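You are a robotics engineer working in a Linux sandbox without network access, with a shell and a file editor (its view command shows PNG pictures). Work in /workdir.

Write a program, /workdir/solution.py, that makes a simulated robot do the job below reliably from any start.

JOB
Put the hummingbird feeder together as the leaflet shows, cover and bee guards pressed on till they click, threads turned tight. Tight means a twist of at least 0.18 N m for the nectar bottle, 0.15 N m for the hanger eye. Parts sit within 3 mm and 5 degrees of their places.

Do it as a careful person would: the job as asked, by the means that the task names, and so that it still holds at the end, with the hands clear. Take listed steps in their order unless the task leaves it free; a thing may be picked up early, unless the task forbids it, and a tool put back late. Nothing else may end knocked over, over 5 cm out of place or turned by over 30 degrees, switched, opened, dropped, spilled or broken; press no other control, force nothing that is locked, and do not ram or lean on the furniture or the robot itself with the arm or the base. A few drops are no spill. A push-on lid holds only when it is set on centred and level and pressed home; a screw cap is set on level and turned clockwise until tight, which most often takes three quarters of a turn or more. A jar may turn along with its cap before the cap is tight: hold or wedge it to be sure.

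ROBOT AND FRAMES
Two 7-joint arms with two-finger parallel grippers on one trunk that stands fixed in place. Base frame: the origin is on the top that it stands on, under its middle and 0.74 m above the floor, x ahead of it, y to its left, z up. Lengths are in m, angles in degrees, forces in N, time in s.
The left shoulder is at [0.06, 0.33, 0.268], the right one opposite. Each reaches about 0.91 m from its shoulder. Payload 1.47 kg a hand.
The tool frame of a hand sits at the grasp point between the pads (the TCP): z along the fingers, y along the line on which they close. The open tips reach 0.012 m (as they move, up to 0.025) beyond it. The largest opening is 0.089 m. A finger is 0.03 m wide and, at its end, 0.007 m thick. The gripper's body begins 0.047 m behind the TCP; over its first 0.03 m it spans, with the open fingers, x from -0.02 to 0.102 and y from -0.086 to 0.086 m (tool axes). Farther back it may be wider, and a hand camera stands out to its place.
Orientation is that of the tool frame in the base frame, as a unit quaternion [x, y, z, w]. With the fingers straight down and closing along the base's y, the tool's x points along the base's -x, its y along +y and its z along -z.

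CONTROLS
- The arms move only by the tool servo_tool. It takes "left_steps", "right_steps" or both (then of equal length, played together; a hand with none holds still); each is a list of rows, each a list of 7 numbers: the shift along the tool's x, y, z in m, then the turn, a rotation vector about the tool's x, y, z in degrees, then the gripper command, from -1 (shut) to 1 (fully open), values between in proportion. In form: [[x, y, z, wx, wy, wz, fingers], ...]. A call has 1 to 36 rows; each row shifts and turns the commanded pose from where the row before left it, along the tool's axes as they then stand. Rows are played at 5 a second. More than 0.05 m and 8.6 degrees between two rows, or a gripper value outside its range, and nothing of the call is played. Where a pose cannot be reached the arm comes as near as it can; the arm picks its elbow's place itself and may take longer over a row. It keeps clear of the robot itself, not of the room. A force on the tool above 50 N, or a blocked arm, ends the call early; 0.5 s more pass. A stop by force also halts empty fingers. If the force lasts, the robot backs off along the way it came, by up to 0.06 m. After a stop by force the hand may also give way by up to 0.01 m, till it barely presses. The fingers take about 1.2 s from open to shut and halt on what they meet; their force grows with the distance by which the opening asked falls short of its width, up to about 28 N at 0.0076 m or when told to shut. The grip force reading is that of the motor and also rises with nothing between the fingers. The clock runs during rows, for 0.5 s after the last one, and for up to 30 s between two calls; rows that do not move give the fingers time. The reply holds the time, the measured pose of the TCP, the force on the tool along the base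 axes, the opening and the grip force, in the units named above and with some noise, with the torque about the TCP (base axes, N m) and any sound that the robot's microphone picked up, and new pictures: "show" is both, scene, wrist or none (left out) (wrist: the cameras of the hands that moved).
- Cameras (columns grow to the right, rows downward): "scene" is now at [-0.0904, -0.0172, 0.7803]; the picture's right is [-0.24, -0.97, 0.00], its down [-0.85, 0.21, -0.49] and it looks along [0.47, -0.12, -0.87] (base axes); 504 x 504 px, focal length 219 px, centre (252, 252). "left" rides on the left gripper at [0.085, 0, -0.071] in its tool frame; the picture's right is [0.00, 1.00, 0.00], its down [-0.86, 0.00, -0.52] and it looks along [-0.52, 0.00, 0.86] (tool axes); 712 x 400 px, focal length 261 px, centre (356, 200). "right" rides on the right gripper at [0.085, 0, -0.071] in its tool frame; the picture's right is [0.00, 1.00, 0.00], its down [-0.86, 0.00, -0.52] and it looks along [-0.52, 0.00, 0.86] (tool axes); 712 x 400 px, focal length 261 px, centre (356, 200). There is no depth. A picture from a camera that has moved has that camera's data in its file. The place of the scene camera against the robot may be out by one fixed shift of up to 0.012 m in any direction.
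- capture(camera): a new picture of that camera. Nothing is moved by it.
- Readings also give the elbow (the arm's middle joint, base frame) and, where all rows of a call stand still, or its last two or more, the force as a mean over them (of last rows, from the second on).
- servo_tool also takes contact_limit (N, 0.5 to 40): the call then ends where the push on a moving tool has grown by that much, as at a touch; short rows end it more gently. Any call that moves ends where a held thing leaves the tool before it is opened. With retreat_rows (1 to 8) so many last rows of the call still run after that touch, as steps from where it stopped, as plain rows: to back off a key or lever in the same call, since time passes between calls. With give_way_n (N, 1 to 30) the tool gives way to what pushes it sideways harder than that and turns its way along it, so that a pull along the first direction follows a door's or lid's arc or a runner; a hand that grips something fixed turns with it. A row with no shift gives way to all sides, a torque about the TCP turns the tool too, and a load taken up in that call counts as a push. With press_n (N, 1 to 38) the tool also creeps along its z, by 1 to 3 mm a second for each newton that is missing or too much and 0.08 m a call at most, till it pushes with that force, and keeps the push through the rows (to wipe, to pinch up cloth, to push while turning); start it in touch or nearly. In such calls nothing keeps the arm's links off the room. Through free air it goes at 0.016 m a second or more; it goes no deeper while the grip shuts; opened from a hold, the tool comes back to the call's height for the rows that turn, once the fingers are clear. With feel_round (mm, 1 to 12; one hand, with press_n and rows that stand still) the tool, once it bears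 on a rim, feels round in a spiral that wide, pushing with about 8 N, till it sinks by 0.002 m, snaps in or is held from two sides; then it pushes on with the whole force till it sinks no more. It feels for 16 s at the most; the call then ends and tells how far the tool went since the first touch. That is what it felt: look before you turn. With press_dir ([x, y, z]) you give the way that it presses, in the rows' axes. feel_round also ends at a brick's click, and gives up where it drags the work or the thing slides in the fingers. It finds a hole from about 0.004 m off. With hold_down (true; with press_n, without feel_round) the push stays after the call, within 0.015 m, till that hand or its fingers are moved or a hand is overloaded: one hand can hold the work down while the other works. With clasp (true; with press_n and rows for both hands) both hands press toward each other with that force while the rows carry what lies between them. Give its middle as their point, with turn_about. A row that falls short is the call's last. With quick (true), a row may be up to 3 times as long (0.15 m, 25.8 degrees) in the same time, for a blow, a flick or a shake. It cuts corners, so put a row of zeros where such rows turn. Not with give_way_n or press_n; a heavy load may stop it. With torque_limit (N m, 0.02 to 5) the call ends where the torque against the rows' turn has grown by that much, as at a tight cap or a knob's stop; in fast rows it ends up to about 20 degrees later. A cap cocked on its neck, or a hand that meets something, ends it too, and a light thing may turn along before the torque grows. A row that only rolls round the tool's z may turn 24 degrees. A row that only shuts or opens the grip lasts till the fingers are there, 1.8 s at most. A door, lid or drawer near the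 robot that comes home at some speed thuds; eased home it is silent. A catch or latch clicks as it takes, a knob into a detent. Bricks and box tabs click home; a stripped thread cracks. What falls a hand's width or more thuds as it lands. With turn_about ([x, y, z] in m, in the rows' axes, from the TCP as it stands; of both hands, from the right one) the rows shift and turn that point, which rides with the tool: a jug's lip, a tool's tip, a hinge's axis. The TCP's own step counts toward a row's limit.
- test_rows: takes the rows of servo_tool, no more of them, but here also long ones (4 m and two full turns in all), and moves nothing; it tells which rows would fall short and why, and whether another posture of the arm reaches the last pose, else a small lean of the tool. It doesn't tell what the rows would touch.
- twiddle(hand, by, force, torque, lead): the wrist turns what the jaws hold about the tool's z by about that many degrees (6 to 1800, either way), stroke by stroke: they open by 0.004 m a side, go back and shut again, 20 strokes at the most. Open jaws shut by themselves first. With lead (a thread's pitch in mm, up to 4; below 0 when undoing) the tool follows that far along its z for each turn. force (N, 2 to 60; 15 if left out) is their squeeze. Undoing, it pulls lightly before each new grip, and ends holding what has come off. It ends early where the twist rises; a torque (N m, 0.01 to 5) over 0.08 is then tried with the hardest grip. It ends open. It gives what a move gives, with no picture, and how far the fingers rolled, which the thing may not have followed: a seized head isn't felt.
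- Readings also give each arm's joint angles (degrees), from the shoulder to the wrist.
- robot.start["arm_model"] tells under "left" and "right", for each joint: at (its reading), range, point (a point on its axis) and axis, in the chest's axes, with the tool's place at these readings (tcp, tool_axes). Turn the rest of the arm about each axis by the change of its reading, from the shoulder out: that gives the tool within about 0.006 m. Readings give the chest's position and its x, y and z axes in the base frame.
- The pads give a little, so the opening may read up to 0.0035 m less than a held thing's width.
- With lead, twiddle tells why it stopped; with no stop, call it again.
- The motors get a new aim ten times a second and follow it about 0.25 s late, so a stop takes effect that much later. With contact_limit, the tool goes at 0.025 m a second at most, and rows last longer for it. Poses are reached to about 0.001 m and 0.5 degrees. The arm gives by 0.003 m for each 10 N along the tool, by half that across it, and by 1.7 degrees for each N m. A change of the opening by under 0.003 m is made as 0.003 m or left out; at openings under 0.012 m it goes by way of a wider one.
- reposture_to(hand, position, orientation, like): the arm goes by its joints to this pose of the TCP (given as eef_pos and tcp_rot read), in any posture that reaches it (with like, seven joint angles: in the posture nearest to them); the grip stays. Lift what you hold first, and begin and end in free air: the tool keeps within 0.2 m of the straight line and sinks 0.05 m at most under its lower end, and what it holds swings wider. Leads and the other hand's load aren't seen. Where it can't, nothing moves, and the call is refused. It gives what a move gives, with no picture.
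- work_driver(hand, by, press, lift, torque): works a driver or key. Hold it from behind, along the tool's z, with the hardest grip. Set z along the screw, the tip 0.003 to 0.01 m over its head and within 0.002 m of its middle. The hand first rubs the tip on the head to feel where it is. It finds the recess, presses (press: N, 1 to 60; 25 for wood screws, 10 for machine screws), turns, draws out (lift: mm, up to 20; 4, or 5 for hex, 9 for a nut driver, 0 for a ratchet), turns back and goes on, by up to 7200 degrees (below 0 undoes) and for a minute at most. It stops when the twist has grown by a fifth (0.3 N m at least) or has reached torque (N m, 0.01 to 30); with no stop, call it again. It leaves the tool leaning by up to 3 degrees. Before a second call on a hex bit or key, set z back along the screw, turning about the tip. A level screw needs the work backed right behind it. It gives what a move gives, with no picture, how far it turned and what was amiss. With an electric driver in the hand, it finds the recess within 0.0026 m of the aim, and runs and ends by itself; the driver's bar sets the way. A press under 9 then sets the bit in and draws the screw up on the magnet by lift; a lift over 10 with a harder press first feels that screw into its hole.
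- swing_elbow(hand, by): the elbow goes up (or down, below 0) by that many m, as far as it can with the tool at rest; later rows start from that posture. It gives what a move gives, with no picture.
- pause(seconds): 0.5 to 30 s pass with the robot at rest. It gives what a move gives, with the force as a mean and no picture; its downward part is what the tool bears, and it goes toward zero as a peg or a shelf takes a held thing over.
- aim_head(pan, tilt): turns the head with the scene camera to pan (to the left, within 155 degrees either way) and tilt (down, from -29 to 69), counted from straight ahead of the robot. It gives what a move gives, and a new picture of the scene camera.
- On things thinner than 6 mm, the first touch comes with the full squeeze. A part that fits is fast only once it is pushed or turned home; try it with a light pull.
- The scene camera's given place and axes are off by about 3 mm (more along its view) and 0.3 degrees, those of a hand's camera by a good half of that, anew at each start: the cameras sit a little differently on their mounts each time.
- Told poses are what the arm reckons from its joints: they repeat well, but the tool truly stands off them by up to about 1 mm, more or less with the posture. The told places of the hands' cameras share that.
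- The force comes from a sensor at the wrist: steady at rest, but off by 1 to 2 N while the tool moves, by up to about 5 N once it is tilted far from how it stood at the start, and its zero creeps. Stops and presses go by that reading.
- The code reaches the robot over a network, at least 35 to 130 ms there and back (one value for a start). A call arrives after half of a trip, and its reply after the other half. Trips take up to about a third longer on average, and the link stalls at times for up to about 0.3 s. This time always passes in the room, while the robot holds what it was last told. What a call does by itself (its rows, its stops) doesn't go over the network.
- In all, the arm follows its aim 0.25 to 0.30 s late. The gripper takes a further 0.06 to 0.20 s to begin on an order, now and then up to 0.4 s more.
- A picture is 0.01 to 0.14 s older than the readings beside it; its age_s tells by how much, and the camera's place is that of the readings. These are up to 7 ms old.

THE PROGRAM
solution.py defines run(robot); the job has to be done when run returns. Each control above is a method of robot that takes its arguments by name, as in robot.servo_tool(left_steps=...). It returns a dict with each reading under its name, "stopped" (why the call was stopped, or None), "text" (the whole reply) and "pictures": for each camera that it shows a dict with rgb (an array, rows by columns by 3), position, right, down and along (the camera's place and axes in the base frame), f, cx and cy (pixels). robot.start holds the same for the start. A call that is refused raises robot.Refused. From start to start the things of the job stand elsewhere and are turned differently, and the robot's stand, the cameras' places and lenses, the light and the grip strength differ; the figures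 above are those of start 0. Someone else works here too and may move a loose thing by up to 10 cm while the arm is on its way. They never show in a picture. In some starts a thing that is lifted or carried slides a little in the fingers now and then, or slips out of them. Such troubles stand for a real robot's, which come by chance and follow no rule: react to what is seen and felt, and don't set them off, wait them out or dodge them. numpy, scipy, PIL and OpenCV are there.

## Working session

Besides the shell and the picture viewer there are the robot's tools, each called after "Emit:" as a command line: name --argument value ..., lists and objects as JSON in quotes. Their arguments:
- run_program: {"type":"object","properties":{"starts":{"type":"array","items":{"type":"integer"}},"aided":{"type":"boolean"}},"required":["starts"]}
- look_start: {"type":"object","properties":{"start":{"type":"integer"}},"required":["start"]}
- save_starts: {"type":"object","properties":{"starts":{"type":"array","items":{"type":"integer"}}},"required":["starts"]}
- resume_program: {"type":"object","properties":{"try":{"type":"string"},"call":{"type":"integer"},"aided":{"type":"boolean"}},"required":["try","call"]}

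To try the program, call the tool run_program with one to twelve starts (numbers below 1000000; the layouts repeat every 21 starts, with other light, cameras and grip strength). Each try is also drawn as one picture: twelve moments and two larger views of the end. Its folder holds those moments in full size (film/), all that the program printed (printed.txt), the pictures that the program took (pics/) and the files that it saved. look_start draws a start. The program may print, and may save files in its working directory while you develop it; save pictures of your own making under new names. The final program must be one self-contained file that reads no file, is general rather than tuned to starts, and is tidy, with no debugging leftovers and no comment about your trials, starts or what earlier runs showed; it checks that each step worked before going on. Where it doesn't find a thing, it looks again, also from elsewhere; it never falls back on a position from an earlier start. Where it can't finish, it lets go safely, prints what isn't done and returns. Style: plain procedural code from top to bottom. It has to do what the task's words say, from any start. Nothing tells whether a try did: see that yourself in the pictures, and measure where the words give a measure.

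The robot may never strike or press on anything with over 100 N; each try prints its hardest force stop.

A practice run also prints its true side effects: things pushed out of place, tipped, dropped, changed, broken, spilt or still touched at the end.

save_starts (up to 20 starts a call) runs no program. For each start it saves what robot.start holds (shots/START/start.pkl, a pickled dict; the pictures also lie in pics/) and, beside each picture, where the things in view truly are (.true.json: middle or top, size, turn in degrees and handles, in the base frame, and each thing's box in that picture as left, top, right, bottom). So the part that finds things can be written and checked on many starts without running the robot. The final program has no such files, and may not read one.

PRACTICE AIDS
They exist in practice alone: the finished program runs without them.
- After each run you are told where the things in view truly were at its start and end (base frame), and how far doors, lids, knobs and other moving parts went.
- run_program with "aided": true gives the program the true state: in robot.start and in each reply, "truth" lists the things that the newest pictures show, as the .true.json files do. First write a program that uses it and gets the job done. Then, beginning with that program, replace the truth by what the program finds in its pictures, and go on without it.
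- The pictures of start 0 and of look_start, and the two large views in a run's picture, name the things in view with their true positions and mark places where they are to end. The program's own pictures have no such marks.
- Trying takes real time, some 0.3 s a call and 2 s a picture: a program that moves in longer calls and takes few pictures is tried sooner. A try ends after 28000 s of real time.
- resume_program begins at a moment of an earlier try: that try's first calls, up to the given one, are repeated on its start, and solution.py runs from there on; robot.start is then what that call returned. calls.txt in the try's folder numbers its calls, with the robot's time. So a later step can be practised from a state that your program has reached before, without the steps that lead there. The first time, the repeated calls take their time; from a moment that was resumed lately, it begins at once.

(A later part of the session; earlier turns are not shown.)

```bash
cd /workdir; cat src/70_work.py
```

```text
# ---------------------------------------------------------------- picking up and setting down

def replace(thing, T):
    """Puts a measured pose in the list of things."""
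    exact = SimpleNamespace(kind=thing.kind, pose=T, trust=EXACT, misses=thing.misses)
    forget(thing)
    enter(exact)
    return exact


def examine(view, thing):
    """A thing as a close picture shows it, at its place or near there."""
    kind, middle = thing.kind, middle_of(thing.kind, thing.pose)
    if kind == 'basin' and S.mounted:
        if feeder := examine_feeder(view, 'guard'):
            return feeder
        raise Setback('the feeder cannot be made out')
    near = sorted((flat_distance(middle_of(kind, new.pose), middle), k) for k, new in enumerate(view.sightings)
                  if new.kind == kind)
    starts = [thing.pose] + [view.sightings[k].pose for apart, k in near[:1] if apart < 0.13]
    fits = [measure(view, kind, T, 0.006) for T in starts]
    S.log('examine', kind, [(T[:2, 3] / MM, fit, shows(view, kind, T)) for T, fit in fits])  # dev
    T, fit = max(fits, key=lambda found: found[1] * (shows(view, kind, found[0]) > 0.3))
    if fit > 0.25 and shows(view, kind, T) > 0.3:
        return replace(thing, T)
    thing.misses += 1
    if thing.misses > 1 or not near or near[0][0] > 0.03:
        forget(thing)
    raise Setback(f'the {kind} is not where it was')


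def look_closer(thing):
    """Measures a thing that has only been seen from afar; gives whether that was done."""
    if thing.trust < EXACT:
        target, plans = middle_of(thing.kind, thing.pose), []
        for hand, yaw, lean, distance in product(HANDS, np.arange(0, 360, 30), (0, 30, 60), (0.22, 0.34)):
            stop = look_pose(tool_axes(yaw * DEG, lean * DEG), target, distance, 0.15)
            plans.append(plan_visit(hand, [stop], hand_shape(WIDE_OPEN)))
            if plans[-1]:
                plans[-1].cost += lean / 30 + 5 * distance
        for plan in sorted(filter(None, plans), key=preference)[:1]:
            set_fingers(plan.hand, WIDE_OPEN)
            travel(plan.hand, plan.postures)
            return examine(look(plan.hand), thing) is not None
        forget(thing)
        return True
    return False


def pick_up(thing, plan):
    hand, kind, grip = plan.hand, thing.kind, plan.stops[2]
    set_fingers(hand, WIDE_OPEN)
    travel(hand, plan.postures)
    for looks_left in (3, 2, 1, 0):
        before, thing = thing, examine(look(hand), thing)
        if thing.pose[:3, 2] @ before.pose[:3, 2] < 0.5:
            raise Setback(f'the {kind} lies otherwise than it seemed')
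        expected = shifted(grip, middle_of(kind, thing.pose) - middle_of(kind, before.pose))
        grips = sorted((option.tool for option in grip_options(kind, thing.pose, [plan.lean])),
                       key=lambda T: np.abs((T - expected) * [1, 1, 1, 5]).sum())
        here = next(filter(None, (plan_pick(hand, thing, T, joints(hand)) for T in grips[:3])), None)
        if here is None:
            raise Setback(f'the {kind} needs another grip')
        if not make_room(hand, here.postures):
            raise Blocked(f'no room for the {hand} arm')
        _, looking, over, grip, lifted = here.stops
        if is_at(hand, looking, 0.012, 20 * DEG) or not looks_left:
            break
        go(hand, looking)
    load = load_for(hand, thing, grip)
    thing.misses += 1
    go(hand, over, width=load.opened, rest=1)
    blocked = move(hand, grip, step=0.004, contact_limit=5)
    if blocked and tool(hand)[2, 3] > grip[2, 3] + 0.002:
        thing.trust = 0
        raise Setback(f'the fingers came down on something at the {kind}')
    set_fingers(hand, 0)
    S.check('gripped', thing)  # dev
    if abs(opening(hand) - load.width) > min(0.0035, 0.5 * load.width):
        missed, thing.trust = opening(hand), 0
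        set_fingers(hand, load.opened)
        raise Setback(f'the grip on the {kind} is {missed / MM:.0f} mm wide')
    S.held = load_for(hand, thing, tool(hand))
    S.held.width = opening(hand)
    forget(thing)
    drop_surplus()
    go(hand, shifted(S.aim[hand], 0.012 * UP), step=0.006)
    go(hand, lifted, step=0.025)
    if handle_of(kind)[0] in ('ring', 'basin'):
        examine_load(look(hand))


def examine_load(view):
    """Notes how the held part sits in the fingers; one that has slid has to be gripped anew."""
    load = S.held
    S.check('load', load)  # dev
    if load.kind in ('ring', 'basin'):
        found, fit = measure_hanging(view, load)
        if fit > 0.3:
            load.pose = found if found[:3, 2] @ load.gripped[:3, 2] < np.cos(4.5 * DEG) else load.gripped
    elif load.kind in SLIDE_MARKS and has_slid(view, load):
        raise Setback(f'the {load.kind} slid in the fingers')
    if load.kind == 'cover':
        profile = port_profile(view, view.tool @ load.pose)
        load.pose = turned_to_peak(load.pose, profile, 1) if profile.max() > 1.5 else load.pose


def release():
    load, S.held = S.held, None
    set_fingers(load.hand, load.opened)


def lower_and_release(end):
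    """Lowers the held part until the table takes it, at about this pose of the tool, and lifts the hand away."""
    hand = S.held.hand
    if not move(hand, shifted(end, 0.004 * UP), step=0.002, contact_limit=3):
        move(hand, shifted(end, -0.012 * UP), step=0.001, contact_limit=3)
    release()
    move(hand, shifted(S.aim[hand], 0.12 * UP), step=0.025)


def set_down(takers, ways_up):
    """Sets the held part on a free place of the table, in the first of some stances that can be managed."""
    load, hand = S.held, S.held.hand
    for _ in range(3):
        plans = (plan_setting_down(load, hands, [], way_up) for way_up in ways_up for hands in (takers, []))
        plan = next(filter(None, plans), None)
        if plan is None:
            break
        travel(hand, plan.postures)
        look(hand)
        if room_round(middle_of(load.kind, plan.place)[None], [])[0] > footprint(load.kind, stance(plan.place)):
            go(hand, shifted(plan.stops[1], 0.025 * UP), step=0.01, contact_limit=8)
            lower_and_release(plan.stops[1])
            enter(SimpleNamespace(kind=load.kind, pose=plan.place, trust=2000, misses=0))
            S.feeder_yaw = yaw_of(plan.place[:3, 0]) if load.kind == 'basin' else S.feeder_yaw
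            return
    raise Setback(f'no place to set the {load.kind} down')


def topple(flower):
    """Brushes a flower off its edge with the shut fingers; gives whether there was a way to."""
    middle, plans = middle_of('flower', flower.pose), []
    for hand, yaw in product(HANDS, S.random.uniform(0, 2 * np.pi, 8)):
        axes = tool_axes(yaw)
        start, end = (pose(middle + (0.007 + tip_reach(0)) * UP + way * axes[:, 1], axes) for way in (-0.04, 0.025))
        stops = [shifted(start, 0.07 * UP), start, end, shifted(end, 0.07 * UP), look_pose(axes, middle, 0.2)]
        plans.append(plan_visit(hand, stops, hand_shape(0), [flower]))
    for plan in sorted(filter(None, plans), key=preference)[:1]:
        forget(flower)
        travel(plan.hand, plan.postures)
        set_fingers(plan.hand, 0)
        for stop in plan.stops[1:]:
            go(plan.hand, stop, step=0.005, contact_limit=6)
        set_fingers(plan.hand, WIDE_OPEN)
        look(plan.hand)
    return any(plans)


def shake(hand):
    """Tips the held feeder to all sides, low over the table, so that whatever has fallen on it slides off."""
    level = shifted(S.aim[hand], -0.03 * UP)
    for yaw in np.array([0, 180, 60, 240, 120, 300]) * DEG:
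        tipped = pose(level[:3, 3], Rotation.from_rotvec(55 * DEG * heading(yaw)).as_matrix() @ level[:3, :3])
        plan = plan_visit(hand, [S.aim[hand], level, tipped], shape_now(hand), start=joints(hand))
        if plan and make_room(hand, plan.postures):
            go(hand, level)
            go(hand, tipped, rest=3)
            go(hand, level)
    go(hand, shifted(level, 0.03 * UP))


def move_feeder():
    """Lifts the feeder off what lies at its ring, shakes it and sets it down elsewhere; gives whether it could."""
    feeder = find('basin')
    old_place = flat_distance(S.cells, feeder.pose[:3, 3]) < 0.11
    S.seen &= ~old_place
    plan = plan_moving(feeder, HANDS, np.inf) if handle_of('basin')[1] else None
    if plan:
        pick_up(feeder, plan)
        S.falls = {kind: feeder.pose[:3, 3] for kind in S.falls}
        S.seen &= ~old_place
        S.shifts += 1
        shake(plan.hand)
        set_down(HANDS, [1])
    return plan is not None


def shift(thing, takers, limit=np.inf):
    """Stands a thing up or brings it to where one of the takers can grip it from above; gives whether it could."""
    if thing.kind == 'flower' and not stance(thing.pose):
        return topple(thing)
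    if thing.kind == 'basin' and S.mounted:
        return move_feeder()
    plan = plan_moving(thing, takers, limit)
    if plan:
        pick_up(thing, plan)
        S.shifts += 1
        set_down(takers, [plan.way_up])
    return plan is not None


def clear_round(thing):
    """Takes away one of the things that crowd a thing; if that has been done before, chance has a share."""
    def apart(other):
        return flat_distance(middle_of(other.kind, other.pose), middle_of(thing.kind, thing.pose)) - RADIUS[other.kind]

    def rank(other):
        merit = -0.03 if other.kind == 'basin' and S.mounted else HEIGHT[other.kind] * (stance(other.pose) > 0)
        return apart(other) - merit + 0.1 * S.shifts * S.random.random()

    for other in sorted([other for other in S.things if other is not thing and apart(other) < 0.2], key=rank)[:4]:
        if shift(other, HANDS) or look_closer(other):
            return
    S.shifts += 1
    raise Setback(f'the {thing.kind} is out of reach')


def uncover():
    """Stands the bottle up if it lies on the table, where it may hide or hem in a small part."""
    for bottle in known('bottle')[:1]:
        if not stance(bottle.pose):
            shift(bottle, HANDS)


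def fetch(kind, ports):
    """Gets a part into a hand that can mount it, gripped from above; one in a tight place is first brought out."""
    def mountable(plan):
        return any(any(mounting_plans(plan.load, feeder, port, [thing])) for port in ports)

    for _ in range(7):
        if kind in S.falls and not known(kind) and not search(kind):
            move_feeder()
        feeder, thing = find('basin'), find(kind)
        takers = serving_costs(kind, feeder, ports, [thing])
        if not takers:
            clear_round(feeder)
            continue
        plans = sorted(pick_plans(thing, takers, [0]), key=preference) if stance(thing.pose) > 0 else []
        direct = next(filter(mountable, plans[:10]), None)
        effort = burden(direct) - takers[direct.hand] if direct else np.inf
        if effort > 2 and shift(thing, takers, min(effort - 0.6, 4 + S.shifts)):
            continue
        if effort < 4 + S.shifts:
            pick_up(thing, direct)
            return
        thing.misses += 1
        if find(kind) is thing and not look_closer(thing):
            clear_round(thing)
    raise Setback(f'the {kind} cannot be gripped from above')


# ---------------------------------------------------------------- mounting

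FEEL_OFFSETS = np.vstack([np.zeros(3), circle(1, 0, 6)[[0, 3, 1, 4, 2, 5]], circle(1.9, 0, 10)])
FEEL_STEP = {'ring': 2.5, 'cover': 2, 'flower': 1.1, 'guard': 1.1, 'bottle': 1.3, 'moat': 1.1, 'eye': 1.5}
LAST_WAY = {'ring': 0.008, 'cover': 0.006, 'flower': 0, 'guard': 0.003, 'bottle': 0.009, 'moat': 0, 'eye': 0.004}
CLICK_FORCE = {'cover': (28, 29, 37), 'guard': (20, 28)}


def turned_to_match(view, T):
    """Of the five ways in which the feeder may be turned, the one in which the picture shows the parts on its ports."""
    turns = [T @ upright([0, 0, 0], k * FIFTH) for k in range(5)]
    scores = [sum(shows(view, kind, turned @ place) for kind, place in S.mounted if kind in ('flower', 'guard'))
              for turned in turns]
    return turns[np.argmax(np.array(scores) + [0.45, 0, 0, 0, 0])]


def examine_feeder(view, kind, port=None):
    """The feeder as a close picture shows it, or None."""
    feeder = find('basin')
    for T in [feeder.pose] + [new.pose for new in view.sightings if new.kind == 'basin']:
        T = measure_feeder(view, upright(T[:3, 3], S.feeder_yaw), kind, port)
        if T is not None:
            T = turned_to_match(view, T) if kind in ('flower', 'guard') else T
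            S.feeder_yaw = yaw_of(T[:3, 0])
            for other in known('basin'):
                forget(other)
            S.check('feeder', T)  # dev
            return replace(feeder, T)
    feeder.misses, feeder.trust = feeder.misses + 1, 0
    return None


def bring_to_feeder():
    """Carries the held part to the feeder and measures its place there; gives the feeder and the part's seat."""
    load, hand = S.held, S.held.hand
    for _ in range(4):
        before = find('basin')
        before.pose = upright(before.pose[:3, 3], S.feeder_yaw)
        plans = [plan for port in free_ports(load.kind) for plan in mounting_plans(load, before, port)]
        if not plans:
            raise Setback(f'the {load.kind} cannot be mounted with this grip')
        plan = min(plans, key=preference)
        travel(hand, plan.postures)
        view = look(hand)
        examine_load(view)
        feeder = examine_feeder(view, load.kind, plan.port)
        if feeder is None:
            look('scene', yaw_of(before.pose[:3, 3]) / DEG * 0.8)
            continue
        if not S.mounted and S.setbacks < 3 and not workable(feeder):
            raise Setback('the basin stands in an awkward place')
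        change = feeder.pose @ np.linalg.inv(before.pose)
        if flat_distance(feeder.pose[:3, 3], before.pose[:3, 3]) < 0.012 and abs(yaw_of(change[:3, 0])) < 8 * DEG:
            return feeder, change @ plan.seat
    raise Setback('the feeder cannot be made out')


def underside(hand):
    """The height of the held part's underside."""
    return (tool(hand) @ S.held.pose)[2, 3]


def insert(hand, kind, seat):
    """Lowers the held part over or into its mate, feeling round for the way in where it is stopped."""
    end, entry = seat @ np.linalg.inv(S.held.pose), ENTRY[kind] - SEAT[kind]
    over = shifted(end, (entry + 0.025) * UP)
    go(hand, raised(S.aim[hand], over[2, 3]))
    go(hand, raised(over, S.aim[hand][2, 3] - 0.03), step=0.025)
    for offset in FEEL_OFFSETS * FEEL_STEP[kind] * MM:
        T = shifted(end, end[:3, :3] @ offset * [1, 1, 0])
        move(hand, shifted(T, (entry + 0.0025) * UP), step=0.004, rest=1, contact_limit=4)
        S.check('hover', seat)  # dev
        if move(hand, shifted(T, (entry - 0.006) * UP), step=0.0006, contact_limit=2.5):
            S.log('touch at', underside(hand) / MM)  # dev
            press(hand, 5, 5)
            S.log('pressed to', underside(hand) / MM)  # dev
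        if underside(hand) < ENTRY[kind] - 0.0045:
            return
        press(hand, 1, 2)
        move(hand, shifted(S.aim[hand], 0.004 * UP), step=0.004)
    raise Setback(f'the {kind} does not go on')


def lower_home(hand, kind):
    """Lets a part that has gone in slide down as far as it goes lightly; gives whether that is where it should."""
    left = underside(hand) - SEAT[kind]
    if not move(hand, shifted(S.aim[hand], -(left + 0.002) * UP), step=0.001, contact_limit=3) or left > 0.002:
        press(hand, 4, 4)
    if underside(hand) > SEAT[kind] + LAST_WAY[kind] + 0.003:
        press(hand, 12, 5)
    S.log('home at', underside(hand) / MM)  # dev
    return -0.008 < underside(hand) - SEAT[kind] < LAST_WAY[kind] + 0.003


def click_home(hand, kind, clicks):
    for force in CLICK_FORCE[kind]:
        if S.clicks == clicks:
            press(hand, force, 7)
            S.log('click?', force, S.clicks - clicks, underside(hand) / MM, S.reading[hand + '_wrist_force'])  # dev
    return S.clicks > clicks


def wrench(hand):
    return np.r_[S.reading[hand + '_wrist_force'], S.reading[hand + '_ft_torque']]


def roll(hand, angle, **options):
    return move(hand, S.aim[hand] @ upright([0, 0, 0], angle * DEG), **options)


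def bear_down(hand, force, idle, turn=0):
    """Presses down, turning by some degrees, and yields to the side: a push askew would lever the cover off."""
    aside = 0.25 * MM * (wrench(hand) - idle)[:3] * [1, 1, 0]
    move(hand, shifted(S.aim[hand], aside) @ upright([0, 0, 0], turn * DEG), rest=3, press_n=force)
    S.log('bear', force, wrench(hand) - idle, underside(hand) / MM)  # dev
    return (wrench(hand) - idle)[5]


def tighten(hand, kind, idle):
    """Turns on by small steps under a firm push; gives whether the twist has come well above the one asked for."""
    reached = 0
    for force in (4, 8, 12, 15):
        bear_down(hand, force, idle)
    for force in (17,) * 7 + (20, 22, 24, 24, 24):
        reached = max(reached, bear_down(hand, force, idle, 3))
        if reached > 1.5 * TIGHT[kind]:
            break
    return reached > 1.15 * TIGHT[kind]


def screw_tight(hand, kind, idle):
    """Turns the held part down its thread in half turns, pressing so that the feeder does not turn along."""
    load, start, travel_left = S.held, tool(hand), underside(hand) - SEAT[kind]
    for stroke in range(14):
        stopped = any(roll(hand, 90, turn=12 * DEG, press_n=7, torque_limit=0.08) for _ in range(2))
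        S.log('stroke', stopped, underside(hand) / MM, wrench(hand) - idle)  # dev
        cocked = stopped and stroke == 0
        if stopped and not cocked and tighten(hand, kind, idle):
            return True
        press(hand, 1, 2)
        place = np.r_[tool(hand)[:2, 3], start[2, 3] - min((stroke + 1) * PITCH[kind] / 2, travel_left)]
        if not cocked:
            release()
        turned = wrapped(yaw_of(start[:3, :3].T @ S.aim[hand][:3, 0]) / DEG - 90, 360) + 90
        for _ in range(2):
            roll(hand, -turned / 2, turn=22 * DEG)
        if cocked:
            raise Setback(f'the {kind} is cocked on its thread')
        S.aim[hand] = tool(hand)
        move(hand, pose(place, start[:3, :3]))
        set_fingers(hand, 0)
        S.held = load
        check_hold(hand)
    return False


def put_on():
    """Mounts the held part, lets go of it and checks in a picture that it is in its place."""
    hand, kind = S.held.hand, S.held.kind
    feeder, seat = bring_to_feeder()
    clicks, idle = S.clicks, wrench(hand)
    insert(hand, kind, seat)
    home = lower_home(hand, kind) or S.clicks > clicks
    if home and kind in CLICK_FORCE:
        home = click_home(hand, kind, clicks)
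    if home and kind in TIGHT and not screw_tight(hand, kind, idle):
        S.faults.append(f'tightening the {kind}')
    press(hand, 1, 4)
    if not home:
        if kind in TIGHT:
            roll(hand, -40)
        move(hand, shifted(S.aim[hand], 0.05 * UP), step=0.005)
        raise Setback(f'the {kind} did not go home')
    release()
    move(hand, shifted(S.aim[hand], 0.06 * UP), step=0.02)
    S.mounted.append((kind, np.linalg.inv(feeder.pose) @ seat))
    S.check('mounted', kind)  # dev
    if kind == 'ring':
        S.feeder_yaw = yaw_of(seat[:3, 0])
    shown = shows(look(hand), kind, seat)
    S.log('shows', kind, shown)  # dev
    if shown < (0.2 if kind == 'ring' else 0.5):
        S.mounted.pop()
        raise Setback(f'the {kind} is not in its place')


# ---------------------------------------------------------------- the job

def recover():
    """After a setback: lifts the hands clear, puts down what is held and looks at what is under the hand."""
    for hand in HANDS:
        rise_clear(hand)
        ease_off(hand)
    if S.held is not None:
        set_down([S.held.hand], [1, S.held.way_up] if S.held.pose[2, 2] < -0.2 else [S.held.way_up])
    else:
        set_fingers(S.last_hand, WIDE_OPEN)
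        look(S.last_hand)


def persist(step, tries):
    """Does a step, beginning it again after each setback; gives whether it was done."""
    S.setbacks, S.shifts, S.dead_ends = 0, 0, []
    while S.setbacks < tries:
        try:
            if S.setbacks:
                recover()
            step()
            return True
        except Exception as trouble:
            print(f'Setback: {trouble}.')
            isinstance(trouble, Setback) or S.log('EXCEPTION', traceback.format_exc())  # dev
            S.setbacks += 1
            if isinstance(trouble, Blocked):
                S.dead_ends.append(S.goal)
    return False


def place_basin():
    """Brings the basin to where every step can be done on it, unless it stands there already."""
    basin = find('basin')
    if not workable(basin):
        shift(basin, HANDS)


def mount(kind):
    S.site = find('basin').pose[:3, 3]
    if not S.mounted:
        place_basin()
    if S.setbacks > 2 and kind in ('flower', 'guard', 'eye'):
        uncover()
    fetch(kind, free_ports(kind))
    put_on()


def let_go():
    """Leaves both hands empty and well clear of the work."""
    if S.held is not None:
        persist(recover, 3)
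    if S.held is not None:
        hand = S.held.hand
        lowest = carried(tool(hand) @ S.held.pose, np.vstack(SOLIDS[S.held.kind]))[:, 2].min()
        persist(lambda: lower_and_release(shifted(tool(hand), -lowest * UP)), 1)
    for hand in HANDS:
        rise_clear(hand, 0.05)


def run(robot):
    vars(S).update(
        robot=robot, reading=robot.start, random=np.random.default_rng(0), clicks=0, shifts=0, setbacks=0,
        things=[], mounted=[], faults=[], dead_ends=[], falls={}, held=None, site=np.zeros(3), feeder_yaw=0.0,
        last_hand='right', goal=('right', np.zeros(7)), fingers=dict.fromkeys(HANDS, 1.0),
        upright={hand: upright_postures(hand) for hand in HANDS}, leaflet=None,
        table=np.array([[1, 0, 0.3], [0, 1, 0.25], [-1, 0, 0.15], [0, -1, 0.25]]),
        table_colour=dict.fromkeys(CAMERAS, np.full(3, 120.)),
        mount=dict.fromkeys(HANDS, CAMERA_MOUNT), mountings={hand: [] for hand in HANDS})
    S.aim = {hand: tool(hand) for hand in HANDS}
    if persist(survey, 1):
        for kind in ORDER:
            if not persist(lambda: mount(kind), 15):
                break
        let_go()
    left_over = S.faults + ORDER[len(S.mounted):]
    print('Not done: ' + ', '.join(left_over) if left_over else 'The feeder is assembled.')
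```

```bash
cd /workdir; cat src/55_grips.py; cat src/60_move.py; cat dev/drop.py; ls runs | tail -30
```

```text
# ---------------------------------------------------------------- how each part is gripped and where it goes

# Opening to approach with, width when held, height of the fingertips and of the middle of the grip, all in mm.
GRIPS = {'basin': (18, 5.7, 12, 24), 'ring': (16, 7.3, 2.5, 5), 'cover': (56, 48.7, 25, 31),
         'flower': (39, 28, 1.6, 5), 'guard': (27, 16, 3.5, 7), 'bottle': (74, 51.2, 102, 113),
         'moat': (68, 53.5, 4, 9), 'eye': (40, 4.8, 32, 42)}
LYING_GRIPS = {'bottle': (86, 52, 12, 26), 'eye': (44, 22, 4, 11), 'guard': (34, 16, 2.5, 8)}
ALONG_LYING = {'bottle': (0.085, 0.11, 0.06), 'eye': (0.0225, 0.025), 'guard': (0.008,)}
BANKS = {'bottle': (0, -12, 12, -22, 22), 'eye': (0, -12, 12), 'guard': (0,)}
UPRIGHT_LEANS = (0, 15, 30, 45, 58, 70, -18, -33)
ERECTING_LEANS = {'bottle': (45, 30, 57, -33, 15), 'eye': (57, 66, -33), 'guard': (62, 67)}
HANDLE_RISE = {'cover': 0.024, 'bottle': 0.032}
PAD_HALF = 15.5 * MM

# Height above the table of a part's underside where it first meets the feeder, and where it ends.
ENTRY = {'ring': 0.034, 'cover': 0.034, 'flower': 0.0555, 'guard': 0.0555, 'bottle': 0.0585, 'moat': 0.189,
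         'eye': 0.189}
SEAT = {'ring': 0.008, 'cover': 0.0225, 'flower': 0.038, 'guard': 0.046, 'bottle': 0.038, 'moat': 0.173, 'eye': 0.177}
TIGHT = {'bottle': 0.18, 'eye': 0.15}
PITCH = {'bottle': 4 * MM, 'eye': 1 * MM}


def handle_of(kind):
    """The part by which a thing is gripped, and how much higher than on the table: the feeder's is what is fast on it."""
    fast = [(name, HANDLE_RISE[name]) for name, _ in S.mounted if name in HANDLE_RISE]
    return fast[-1] if kind == 'basin' and fast else (kind, 0)


def grip_numbers(kind, T):
    handle, rise = handle_of(kind)
    return np.array((GRIPS if stance(T) else LYING_GRIPS)[handle]) * MM + [0, 0, rise, rise]


def grip_pose(kind, T, point, yaw, lean, bank):
    """The tool pose at which the pads close on a part at a point of the table, with their lowest corner off it.

    The tool leans about the line on which it closes, and banks about the axis of a part that lies on its side."""
    _, width, tips, middle = grip_numbers(kind, T)
    if bank:
        tips = max(tips, middle - (middle - 0.002 - (width / 2 + 0.007) * abs(np.sin(bank))) / np.cos(bank))
    R, side, pivot = tool_axes(yaw, lean), np.sign(lean), np.r_[point[:2], middle]
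    ahead = min((middle - tips) / np.tan(2 * abs(lean) + 1e-9), PAD_HALF * np.cos(lean))
    corner = (tips - middle) * UP - side * ahead * heading(yaw)
    banked = pose(pivot, Rotation.from_rotvec(bank * heading(yaw)).as_matrix())
    return banked @ pose(corner - R @ [-side * PAD_HALF, 0, tip_reach(width)], R)


def grip_options(kind, T, leans):
    """Tool poses at which a part can be gripped, each with a cost."""
    own, handle, ways = yaw_of(T[:3, 0]), handle_of(kind)[0], []
    if not stance(T):
        turns = np.arange(0, 360, 90 if kind == 'guard' else 180) * DEG
        for (rank, along), turn, bank in product(enumerate(ALONG_LYING[kind]), turns, BANKS[kind]):
            ways.append((carried(T, along * UP), yaw_of(T[:3, 2]) + turn, bank * DEG, 0.3 * rank + abs(bank) / 25))
    elif handle in ('ring', 'basin'):
        for k, off, side in product(range(5), (0, -14, 14), (-90, 90)):
            angle = own + FIFTH * (k + 0.5) + off * DEG
            point = T[:3, 3] + (0.089 if kind == 'ring' else 0.0583) * heading(angle)
            ways.append((point, angle + side * DEG, 0, abs(off) / 70))
    elif handle in ('cover', 'flower'):
        for k, side in product(range(5), (-90, 90)):
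            point = T[:3, 3] - (handle == 'cover') * 0.8 * MM * heading(own + k * FIFTH)
            ways.append((point, own + k * FIFTH + side * DEG, 0, 0))
    else:
        ways = [(T[:3, 3], own + turn * DEG, 0, 0) for turn in range(0, 360, 180 if kind == 'eye' else 18)]
    if kind in ('flower', 'guard') and stance(T) > 0:
        ways += [(point + off * heading(yaw), yaw, 0, 0.7) for point, yaw, _, _ in ways for off in (-0.007, 0.007)]
    best = 0 if stance(T) > 0 else ERECTING_LEANS[kind][0]
    return [SimpleNamespace(tool=grip_pose(kind, T, point, yaw, lean * DEG, bank), lean=lean,
                            cost=cost + abs(lean - best) / 50)
            for point, yaw, bank, cost in ways for lean in leans]


def look_pose(axes, target, distance, floor=0.09, slant=0.38):
    """The tool pose that shows a target well above the fingers in the hand's picture."""
    T = pose(target - axes @ (CAMERA_MOUNT[:3, 3] + distance * np.array([-np.sin(slant), 0, np.cos(slant)])), axes)
    return shifted(T, max(floor - T[2, 3], 0) * UP)


def raised(T, height):
    return shifted(T, max(height - T[2, 3], 0) * UP)


def pick_stops(kind, T, grip):
    """Where the tool looks at a part, where it stands over it, where it grips it and where it lifts it to."""
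    handle, rise = handle_of(kind)
    size = 0.015 if rise else RADIUS[kind] if stance(T) else HEIGHT[kind] / 2
    top = middle_of(handle, T) + (rise + abs(stance(T)) * HEIGHT[handle] / 2) * UP
    over = shifted(grip, max(top[2] + 0.055 - grip[2, 3], 0.04) * UP)
    lifted = shifted(grip, (0.11 if kind in ('ring', 'basin') else 0.075) * UP)
    return [look_pose(grip[:3, :3], top, 0.15 + size, over[2, 3] + 0.025), over, grip, lifted]


def plan_pick(hand, thing, grip, start=None):
    stops = pick_stops(thing.kind, thing.pose, grip)
    shape = hand_shape(grip_numbers(thing.kind, thing.pose)[0])
    if start is not None:
        stops = [tool(hand)] + stops
    return plan_visit(hand, stops, shape, [thing], start)


def load_for(hand, thing, grip):
    """A part as it will sit in the hand, once the closing fingers have brought it to their middle."""
    T = np.linalg.inv(grip) @ thing.pose
    T[1, 3] = np.sign(T[1, 3]) * {'ring': 0.087, 'basin': 0.0575}.get(handle_of(thing.kind)[0], 0)
    opened, width = grip_numbers(thing.kind, thing.pose)[:2]
    return SimpleNamespace(hand=hand, kind=thing.kind, pose=T, gripped=T, width=width, opened=opened,
                           way_up=stance(thing.pose))


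def free_ports(kind):
    if kind not in ('flower', 'guard'):
        return [0]
    taken = [round(yaw_of(T[:3, 3]) / FIFTH) % 5 for name, T in S.mounted if name == kind]
    return [port for port in range(5) if port not in taken]


def seat_options(kind, feeder, port):
    """Poses in which a part may end on the feeder, each with a cost."""
    if kind in ('flower', 'guard'):
        place = feeder @ upright(PORT_CIRCLE * heading(port * FIFTH) + SEAT[kind] * UP, port * FIFTH)
        turns = np.arange(0, 360, 72 if kind == 'flower' else 12)
    else:
        place = feeder @ pose(SEAT[kind] * UP)
        turns = np.arange(0, 360, 72 if kind == 'cover' else 24)
    return [place @ upright([0, 0, 0], turn * DEG) for turn in turns]


def feeder_look(load, feeder, seat):
    """The tool pose that shows the place of a held part without the part hiding it."""
    axes = (seat @ np.linalg.inv(load.pose))[:3, :3]
    target = np.r_[feeder.pose[:2, 3], ENTRY[load.kind]]
    aside = {'ring': (0.04, -0.08 * np.sign(load.pose[1, 3]), 0.13), 'cover': (0.035, 0.14, 0.13),
             'bottle': (0.035, 0.09, 0.16)}.get(load.kind)
    if aside is None:
        distance, slant = 0.165 if load.kind == 'eye' else 0.155, 0.38 if target[2] > 0.1 else 0.26
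        return [look_pose(axes, target, distance, slant=slant)]
    sides = (1,) if load.kind == 'ring' else (1, -1)
    return [pose(target - axes @ (np.array(aside) * [1, side, 1]), axes) for side in sides]


def mounting_plans(load, feeder, port, gone=()):
    """The visits to the feeder that put a held part in its place, once some things are gone from the table."""
    for seat in seat_options(load.kind, feeder.pose, port):
        end = seat @ np.linalg.inv(load.pose)
        outward = (end - feeder.pose)[:3, 3] * [1, 1, 0] / PORT_CIRCLE
        if load.kind in ('flower', 'guard') and (abs(end[:3, 1] @ outward) > 0.37 or np.linalg.norm(outward) < 0.95):
            continue
        for look in feeder_look(load, feeder, seat):
            stops = [look, shifted(end, (ENTRY[load.kind] - SEAT[load.kind] + 0.03) * UP), end]
            if load.kind in TIGHT:
                stops += [end @ upright([0, 0, 0], turn * DEG) for turn in (110, 215)]
            plan = plan_visit(load.hand, stops, hand_shape(load.opened, load), [feeder, *gone])
            if plan:
                plan.seat, plan.port = seat, port
                yield plan


def failures(plan):
    """How often no way was found to about the posture that a plan begins with."""
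    return sum(hand == plan.hand and np.abs(q - plan.postures[0]).max() < 0.5 for hand, q in S.dead_ends)


def burden(plan):
    return plan.cost + 2 * failures(plan)


def preference(plan):
    """A plan's cost with the way to it; chance has a share that grows with each setback, so that others get tried."""
    way = np.abs(plan.postures[0] - joints(plan.hand)).max()
    return burden(plan) + 0.1 * way + 0.3 * (plan.hand != S.last_hand) + 0.4 * S.setbacks * S.random.random()


def serving_costs(kind, feeder, ports, gone, enough=0.5):
    """For each hand that can put this kind of part on the feeder, what that costs; a low cost ends the search."""
    part = SimpleNamespace(kind=kind, pose=np.eye(4))
    grips = [option.tool for option in grip_options(kind, part.pose, [0])[:2 if kind == 'ring' else 1]]
    costs = {}
    for hand, port, grip in product(HANDS, ports, grips):
        plans = mounting_plans(load_for(hand, part, grip), feeder, port, gone)
        while costs.get(hand, 9) > enough and (plan := next(plans, None)):
            costs[hand] = min(plan.cost, costs.get(hand, 9))
    return costs


def pick_plans(thing, hands, leans):
    """The ways to pick a thing up; hands gives each hand's extra cost."""
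    for hand, option in product(hands, grip_options(thing.kind, thing.pose, leans)):
        plan = plan_pick(hand, thing, option.tool)
        if plan:
            plan.cost += option.cost + hands[hand]
            plan.load, plan.lean = load_for(hand, thing, option.tool), option.lean
            yield plan


def footprint(kind, way_up):
    """The radius that a part takes up on the table."""
    return RADIUS['ring'] if kind == 'basin' else max(RADIUS[kind] if way_up else HEIGHT[kind] / 2, 0.03)


def room_round(points, skip):
    """How far points of the table are from the things on it."""
    x, y, radius, _ = posts(skip).T
    return (np.hypot(points[:, :1] - x, points[:, 1:2] - y) - radius).min(axis=1)


def free_spots(size, hands, skip):
    """Clear places on the table, well within reach of one of the hands and not far from the feeder, best first."""
    grid, faces, feet = S.cells, leaflet_faces(S.leaflet), FIXED_SPHERES[FIXED_SPHERES[:, 2] < 0.3, :3]
    room = np.min([room_round(grid, skip), flat_distance(grid[:, None], grid[~S.seen]).min(axis=1, initial=9),
                   (grid @ faces[:, :3].T + faces[:, 3]).max(axis=1) - 0.04, inside_table(grid) - 0.02,
                   flat_distance(grid[:, None], feet).min(axis=1) - 0.1], axis=0)
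    reach = np.min([np.abs(flat_distance(grid, SHOULDER[hand]) - 0.47) for hand in hands], axis=0)
    cost = (10 * np.maximum(reach - 0.1, 0) + 15 * np.maximum(size + 0.07 - room, 0) + flat_distance(grid, S.site)
            + 5 * np.maximum(0.2 - inside_table(grid), 0))
    spots = []
    for k in np.argsort(cost):
        if room[k] > size + 0.012 and len(spots) < 14 and all(flat_distance(grid[k], p) > 0.06 for p in spots):
            spots.append(grid[k])
    return spots


def plan_setting_down(load, takers, skip, way_up):
    """A visit that sets a held part on a free place near the feeder's, where one of any takers can grip it well.

    Leaning fingers may meet the table before a small part does, which is then let go just above it."""
    kind, tool_uppermost = load.kind, upright([0, 0, 0], -np.pi / 2 - yaw_of(load.pose[2]))
    tips = np.array([[-PAD_HALF, 0, 0], [PAD_HALF, 0, 0]]) + tip_reach(load.width) * UP
    for spot in free_spots(footprint(kind, way_up), takers or [load.hand], skip):
        plans = []
        for yaw in np.arange(0, 360, 24) * DEG:
            place = resting(kind, spot, yaw, way_up) @ (np.eye(4) if way_up else tool_uppermost)
            end = place @ np.linalg.inv(load.pose)
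            end = shifted(end, np.clip(0.002 - carried(end, tips)[:, 2].min(), 0, 0.011) * UP)
            stops = [shifted(end, 0.085 * UP), end, shifted(end, 0.12 * UP)]
            plan = plan_visit(load.hand, stops, hand_shape(load.opened, load), skip)
            if plan and not failures(plan):
                plan.place = place
                plans.append(plan)
        for plan in sorted(plans, key=preference)[:3]:
            if not takers or suits(SimpleNamespace(kind=kind, pose=plan.place), takers, skip):
                return plan
    return None


def suits(thing, takers, skip):
    """Whether work could go on with a thing if it stood there, in place of those to skip."""
    things, way_up = S.things, stance(thing.pose)
    S.things = [other for other in things if not any(other is old for old in skip)] + [thing]
    if thing.kind == 'basin':
        good = workable(thing)
    else:
        plans = pick_plans(thing, dict.fromkeys(takers, 0), [0] if way_up > 0 else ERECTING_LEANS[thing.kind])
        good = any(plan.cost < 1.3 and (way_up < 0 or plan.load.pose[2, 2] < -0.2) for plan in plans)
    S.things = things
    return good


def workable(feeder):
    """Whether every step that is left can be done with ease on a basin at this place."""
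    for kind in dict.fromkeys(ORDER[len(S.mounted):]):
        gone = [thing for thing in S.things if thing.kind in ORDER[:ORDER.index(kind) + (kind != 'flower')]]
        for port in free_ports(kind):
            if min(serving_costs(kind, feeder, [port], gone, 1.5).values(), default=9) > 1.5:
                return False
    return True


def plan_moving(thing, takers, limit):
    """A way to pick up a thing that has to be stood up or brought nearer before it can be mounted, or None.

    A part on its head is stood up by way of its side."""
    way_up, ways, tried = stance(thing.pose), [], set()
    leans = UPRIGHT_LEANS if way_up > 0 else {*ERECTING_LEANS[thing.kind], 66, 45, 30, 15, 0, -18, -33}
    leans = [0] if handle_of(thing.kind)[1] else leans
    for plan in pick_plans(thing, {hand: 0.2 * (hand not in takers) for hand in HANDS}, leans):
        along = plan.load.pose[2, 2]
        if along < -0.2:
            ways.append((preference(plan) + 3 * max(along + 0.7, 0), plan, 1))
        if way_up < 0 and along < 0.5:
            ways.append((preference(plan), plan, 0))
        if way_up < 1:
            ways.append((preference(plan) + 2 + S.shifts, plan, way_up))
    for _, plan, end in sorted(ways, key=lambda way: way[0]):
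        manner = plan.hand, end, round(plan.load.pose[2, 2], 1), round(plan.load.pose[0, 2], 1)
        if manner not in tried and burden(plan) < limit:
            tried.add(manner)
            if plan_setting_down(plan.load, takers, [thing], end):
                plan.way_up = end
                return plan
    return None


# ---------------------------------------------------------------- moving and looking

def command(name, **arguments):
    S.reading = getattr(S.robot, name)(**arguments)
    S.clicks += 'snap' in S.reading['text'] or 'click' in S.reading['text']
    if 'heard: pop' in S.reading['text']:
        S.faults.append('a catch that has popped open')
    return S.reading['stopped']


def check_hold(hand):
    """Raises a setback if the part in a hand is gone, or is caught somewhere else in the fingers."""
    load = load_of(hand)
    if load is not None and opening(hand) < load.width - 0.0027:
        load.width, place = 0, tool(hand)[:3, 3]
        set_fingers(hand, 0)
        load.width = opening(hand)
        if load.width < 0.002:
            S.held, S.falls[load.kind] = None, place
        raise Setback(f'the {load.kind} slipped')


def move(hand, goal=None, width=None, step=0.04, turn=8 * DEG, rest=0, **options):
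    """Takes the tool straight to a pose and rests for some rows; gives the reason if it was stopped."""
    if width is not None:
        S.fingers[hand] = float(np.clip(2 * width / WIDE_OPEN - 1, -1, 1))
    way = [S.aim[hand]] + ([] if goal is None else poses_between(S.aim[hand], goal, step, turn))
    steps = [np.linalg.inv(A) @ B for A, B in zip(way, way[1:])] + [np.eye(4)] * rest
    rows = [np.r_[D[:3, 3], Rotation.from_matrix(D[:3, :3]).as_rotvec() / DEG, S.fingers[hand]].round(7).tolist()
            for D in steps]
    stopped = None
    while rows and not stopped:
        stopped, rows = command('servo_tool', **{hand + '_steps': rows[:36]}, **options), rows[36:]
    astray = stopped or 'press_n' in options or np.linalg.norm((tool(hand) - way[-1])[:3, 3]) > 0.004
    S.aim[hand] = tool(hand) if astray else way[-1]
    check_hold(hand)
    return stopped


def go(hand, goal, **options):
    """A move through free air."""
    stopped = move(hand, goal, **options)
    if stopped or np.linalg.norm((tool(hand) - goal)[:3, 3]) > 0.004:
        raise Blocked(f'the {hand} arm did not get through')


def set_fingers(hand, width):
    move(hand, width=width, rest=1)


def press(hand, force, rows):
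    return move(hand, rest=rows, press_n=force)


def is_at(hand, T, distance, angle):
    D = np.linalg.inv(tool(hand)) @ T
    return np.linalg.norm(D[:3, 3]) < distance and Rotation.from_matrix(D[:3, :3]).magnitude() < angle


def hop_to(hand, q, halvings=2):
    """Takes an arm to a posture by its joints, in shorter hops or by rows if it must; gives whether it is there."""
    T = tool_at(hand, q)
    try:
        stopped = command('reposture_to', hand=hand, position=T[:3, 3].tolist(), like=(q / DEG).tolist(),
                          orientation=Rotation.from_matrix(T[:3, :3]).as_quat().tolist())
        S.aim[hand] = tool(hand) if stopped else T
        check_hold(hand)
        if stopped:
            raise Blocked(f'the {hand} arm was stopped on its way')
    except S.robot.Refused:
        S.log('REFUSED', joints(hand) / DEG, q / DEG)  # dev
        if halvings:
            return all(hop_to(hand, goal, halvings - 1) for goal in ((joints(hand) + q) / 2, q))
        go(hand, T, step=0.02, turn=5 * DEG)
    return np.abs(link_frames(hand, joints(hand))[0] - link_frames(hand, q)[0]).max() < 0.04


def follow(hand, path):
    """Gives whether the arm kept to the path up to its end."""
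    legs = [(a, b) for a, b in zip(path, path[1:]) if np.abs(b - a).max() > 0.5 * DEG]
    return all(hop_to(hand, q) for a, b in legs for q in hops(hand, a, b))


def reach_posture(hand, q):
    """Takes an arm to a posture by a free way, seeking a new one if it strays; gives whether it got there."""
    for _ in range(3):
        path = find_path(hand, q)
        if path is None or follow(hand, path):
            return path is not None
        S.log('STRAYED', hand, joints(hand) / DEG)  # dev
    return False


def swept_spheres(hand, postures):
    centres, radii, _ = arm_spheres(hand, postures, hand_shape(WIDE_OPEN, load_of(hand)))
    swept = np.column_stack([centres.reshape(-1, 3), np.tile(radii, len(centres))])
    return swept[np.unique(np.round(swept / 0.025), axis=0, return_index=True)[1]]


def make_room(hand, postures):
    """Takes the other arm clear of these postures and, if it can, of the way to them; gives whether there is room."""
    other = OTHER[hand]
    now, shape = joints(other), hand_shape(WIDE_OPEN, load_of(other))
    needed, wished = swept_spheres(hand, postures), swept_spheres(hand, joint_line(joints(hand), postures[0], 0.1))

    def gaps(q):
        centres, radii, link = arm_spheres(other, q, shape)
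        return np.array([sphere_gaps(centres[:, link > 0], radii[link > 0], swept)[0] for swept in (needed, wished)])

    if gaps(now).min() > 0.035:
        return True
    parks = with_rolls(S.upright[other], [np.clip(now[6], -2.4, 2.4), 0])
    reach = link_frames(other, parks)[0][:, 7] - SHOULDER[other] * [1, 1, 0]
    parks = parks[(reach[:, 2] > 0.25) & (flat_distance(reach, 0) < 0.5)]
    free = gaps_of(other, parks, shape, travelling=True, others=standing_spheres(hand, joints(hand)))
    parks = np.vstack([now, parks[free.min(axis=1) > 0.005]])
    room = np.array([gaps(q) for q in parks])
    merit = (np.interp(room, [-0.03, 0.04, 0.12], [0, 1, 1.4]) @ [2, 1] - 0.25 * np.abs(parks - now)[:, 0]
             - 0.05 * np.abs(parks - now).sum(axis=1))
    return any(reach_posture(other, parks[k]) for k in [k for k in np.argsort(-merit) if room[k, 0] > 0.012][:4])


def travel(hand, postures):
    """Brings an arm to the first of some postures, with the other arm clear of them all."""
    S.goal = hand, postures[0]
    if not (make_room(hand, postures) and reach_posture(hand, postures[0])):
        raise Blocked(f'no free way for the {hand} arm')
    S.last_hand = hand


def rise_clear(hand, spare=0.0):
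    """Lifts a hand straight up until it is high enough over the table and the things on it to travel."""
    for _ in range(6):
        _, _, floor, things = gaps_of(hand, joints(hand), shape_now(hand), travelling=True)[0, :4]
        if min(floor, things) > spare - 0.005 or tool(hand)[2, 3] > 0.36:
            return
        move(hand, shifted(S.aim[hand], 0.04 * UP), step=0.02)


def ease_off(hand):
    """Takes an arm that has come close to the robot's body a little way off it."""
    q = joints(hand) + np.vstack([np.zeros(7), S.random.normal(0, 0.07, (400, 7))])
    room = gaps_of(hand, q, shape_now(hand), travelling=True, others=standing_spheres(OTHER[hand], joints(OTHER[hand])))
    if room[0, 4:7].min() < 0:
        hop_to(hand, q[room.min(axis=1).argmax()])


def hand_picture(hand):
    move(hand, rest=1)
    return S.robot.capture(camera=hand)['pictures'][hand]


def scene_picture(pan):
    command('aim_head', pan=float(pan), tilt=60)
    return S.reading['pictures']['scene']


def look(camera, pan=0):
    """Takes a picture with a hand's camera or, at a pan in degrees, with the head's, and notes what it shows."""
    picture = scene_picture(pan) if camera == 'scene' else hand_picture(camera)
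    if camera in HANDS and opening(camera) > WIDE_OPEN - 0.4 * MM and len(S.mountings[camera]) < 12:
        calibrate(camera, read_view(camera, picture))
    view = read_view(camera, picture)
    notice(view)
    return view


def go_to_lookout(hand, roll):
    """Takes a hand high up near where it is, with its wrist rolled so; gives whether there was a straight way."""
    places = link_frames(hand, S.upright[hand])[0][:, 7]
    high = (places[:, 2] > 0.4) & (flat_distance(places, SHOULDER[hand]) < 0.4)
    nearest = np.argsort(np.linalg.norm(places[high] - tool(hand)[:3, 3], axis=1))[:6]
    others = standing_spheres(OTHER[hand], joints(OTHER[hand]))
    for q in with_rolls(S.upright[hand][high][nearest], [roll]):
        ends = np.array([joints(hand), q])
        room = gaps_of(hand, q, shape_now(hand), travelling=True, others=others)
        if room.min() > 0 and way_tester(hand, ends)(*ends)[1]:
            try:
                follow(hand, ends)
            except Setback:
                rise_clear(hand)
            return True
    return False


def survey():
    """Finds the table, the leaflet and the parts in sight, from the head and from both hands held high."""
    taken = [(camera, S.robot.start, picture) for camera, picture in S.robot.start['pictures'].items()]

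    def take(camera, pan=0):
        picture = scene_picture(pan) if camera == 'scene' else hand_picture(camera)
        taken.append((camera, S.reading, picture))

    def views(cameras):
        latest, found = S.reading, []
        for camera, reading, picture in taken:
            S.reading = reading
            found += [read_view(camera, picture)] if camera in cameras else []
        S.reading = latest
        return found

    for pan in (110, -110, 0):
        take('scene', pan)
    S.table = find_table(views(['scene']))
    for hand in HANDS:
        move(hand, raised(S.aim[hand], min(0.41, S.aim[hand][2, 3] + 0.17)), WIDE_OPEN)
        take(hand)
    take('scene')
    S.leaflet = find_leaflet(views(CAMERAS))
    for hand in HANDS:
        for roll in np.copysign(DEG, joints(hand)[6]) * np.array([130, 20, -90]):
            if go_to_lookout(hand, roll):
                take(hand)
    take('scene')
    S.leaflet = None
    S.table = find_table(views(CAMERAS))
    S.leaflet = find_leaflet(views(CAMERAS))
    S.cells = level_grid(np.zeros(3), 1.2, 0.025).reshape(-1, 3)
    S.cells = S.cells[inside_table(S.cells) > 0.01]
    S.seen = np.zeros(len(S.cells), bool)
    for view in views(HANDS):
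        calibrate(view.camera, view)
    for view in views(CAMERAS):
        notice(view)


def lookouts():
    """Free postures above the table, each with its hand and with the cells of the table that its camera would show."""
    found = []
    for hand in HANDS:
        postures = with_rolls(S.upright[hand], np.array([-140, -50, 50, 140]) * DEG)
        postures = postures[link_frames(hand, postures)[0][:, 7, 2] > 0.25]
        for q in postures[clearance(hand, postures, hand_shape(WIDE_OPEN), travelling=True) > 0.01]:
            camera = SimpleNamespace(pose=tool_at(hand, q) @ CAMERA_MOUNT, f=261, centre=np.array([356, 200]))
            found.append((hand, q, in_plain_sight(camera, S.cells)))
    return [lookout for lookout in found if load_of(lookout[0]) is None]


def search(kind):
    """Looks over the table from more and more places until a part of this kind turns up; gives whether one did."""
    wanted = np.where(S.seen, 1., 4.) * S.random.uniform(0.2, 1, len(S.seen))
    if kind in S.falls:
        wanted *= 1 + 30 * np.exp(-(flat_distance(S.cells, S.falls[kind]) / 0.15) ** 2)
    for pan in (0, 110, -110):
        wanted[look('scene', pan).cells] *= 0.3
        if known(kind):
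            return True
    places = lookouts()
    for _ in range(14):
        hand, q, cells = max(places, key=lambda p: p[2] @ wanted / (3 + np.abs(p[1] - joints(p[0])).max()))
        wanted[cells] *= 0.4
        try:
            set_fingers(hand, WIDE_OPEN)
            travel(hand, q[None])
        except Setback:
            continue
        for camera in (hand, 'scene'):
            wanted[look(camera).cells] *= 0.3
        if known(kind):
            return True
    return False


def find(kind):
    """The likeliest thing of a kind on the table."""
    if not known(kind) and not search(kind):
        S.setbacks += 2
        raise Setback(f'the {kind} is nowhere to be seen')
    return known(kind)[0]




# dev: lets go of a carried part now and then, to practise the recoveries
_rng=np.random.default_rng(int(time.time()*1e6)%2**31); _ARM={'load':None}; _NDROP={}
_PD={'flower':0.3,'guard':0.45,'moat':0.6,'eye':0.25,'cover':0.3,'ring':0.15,'bottle':0.1,'basin':0.2}
_MAXD={'flower':2,'guard':2}
def _drop(hand,v):
    _ARM['load']=None; k=S.held.kind; _NDROP[k]=_NDROP.get(k,0)+1
    _log('INJECT',k,tool(hand)[:3,3]/MM,v/MM)
    f=float(np.clip(2*(S.held.width+0.014)/WIDE_OPEN-1,-1,1)); d=(v@tool(hand)[:3,:3]).tolist()
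    command('servo_tool',**{hand+'_steps':[d+[0,0,0,f]]*3+[[0,0,0,0,0,0,f]]*2+[[0,0,0,0,0,0,-1]]})
    command('servo_tool',**{hand+'_steps':[[0,0,0,0,0,0,-1]]})
    S.aim[hand]=tool(hand); check_hold(hand)
_pick_up=pick_up
def pick_up(thing,plan):
    _pick_up(thing,plan); k=S.held.kind
    if _rng.random()<_PD[k] and _NDROP.get(k,0)<_MAXD.get(k,1):
        if _rng.random()<0.3: _drop(S.held.hand,np.r_[_rng.normal(0,0.003,2),0.004])
        else: _ARM['load']=S.held
_hop_to=hop_to
def hop_to(hand,q,halvings=2):
    if _ARM['load'] is not None and _ARM['load'] is load_of(hand) and _rng.random()<0.7:
        a=joints(hand); mid=a+(q-a)*_rng.uniform(0.15,0.8); _ARM['load']=None
        _hop_to(hand,mid,halvings)
        v=(tool_at(hand,q)-tool(hand))[:3,3]; v*=min(0.2,0.018/np.linalg.norm(v))
        _drop(hand,v)
    return _hop_to(hand,q,halvings)
037_start158
038_start158
039_start158
040_start158
041_start0
042_start0
043_start165
043_start166
043_start167
043_start168
043_start169
043_start170
043_start171
043_start172
043_start173
043_start174
043_start175
043_start176
044_start177
044_start178
044_start179
044_start180
044_start181
044_start182
044_start183
044_start184
044_start185
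044_start186
044_start187
044_start188
```

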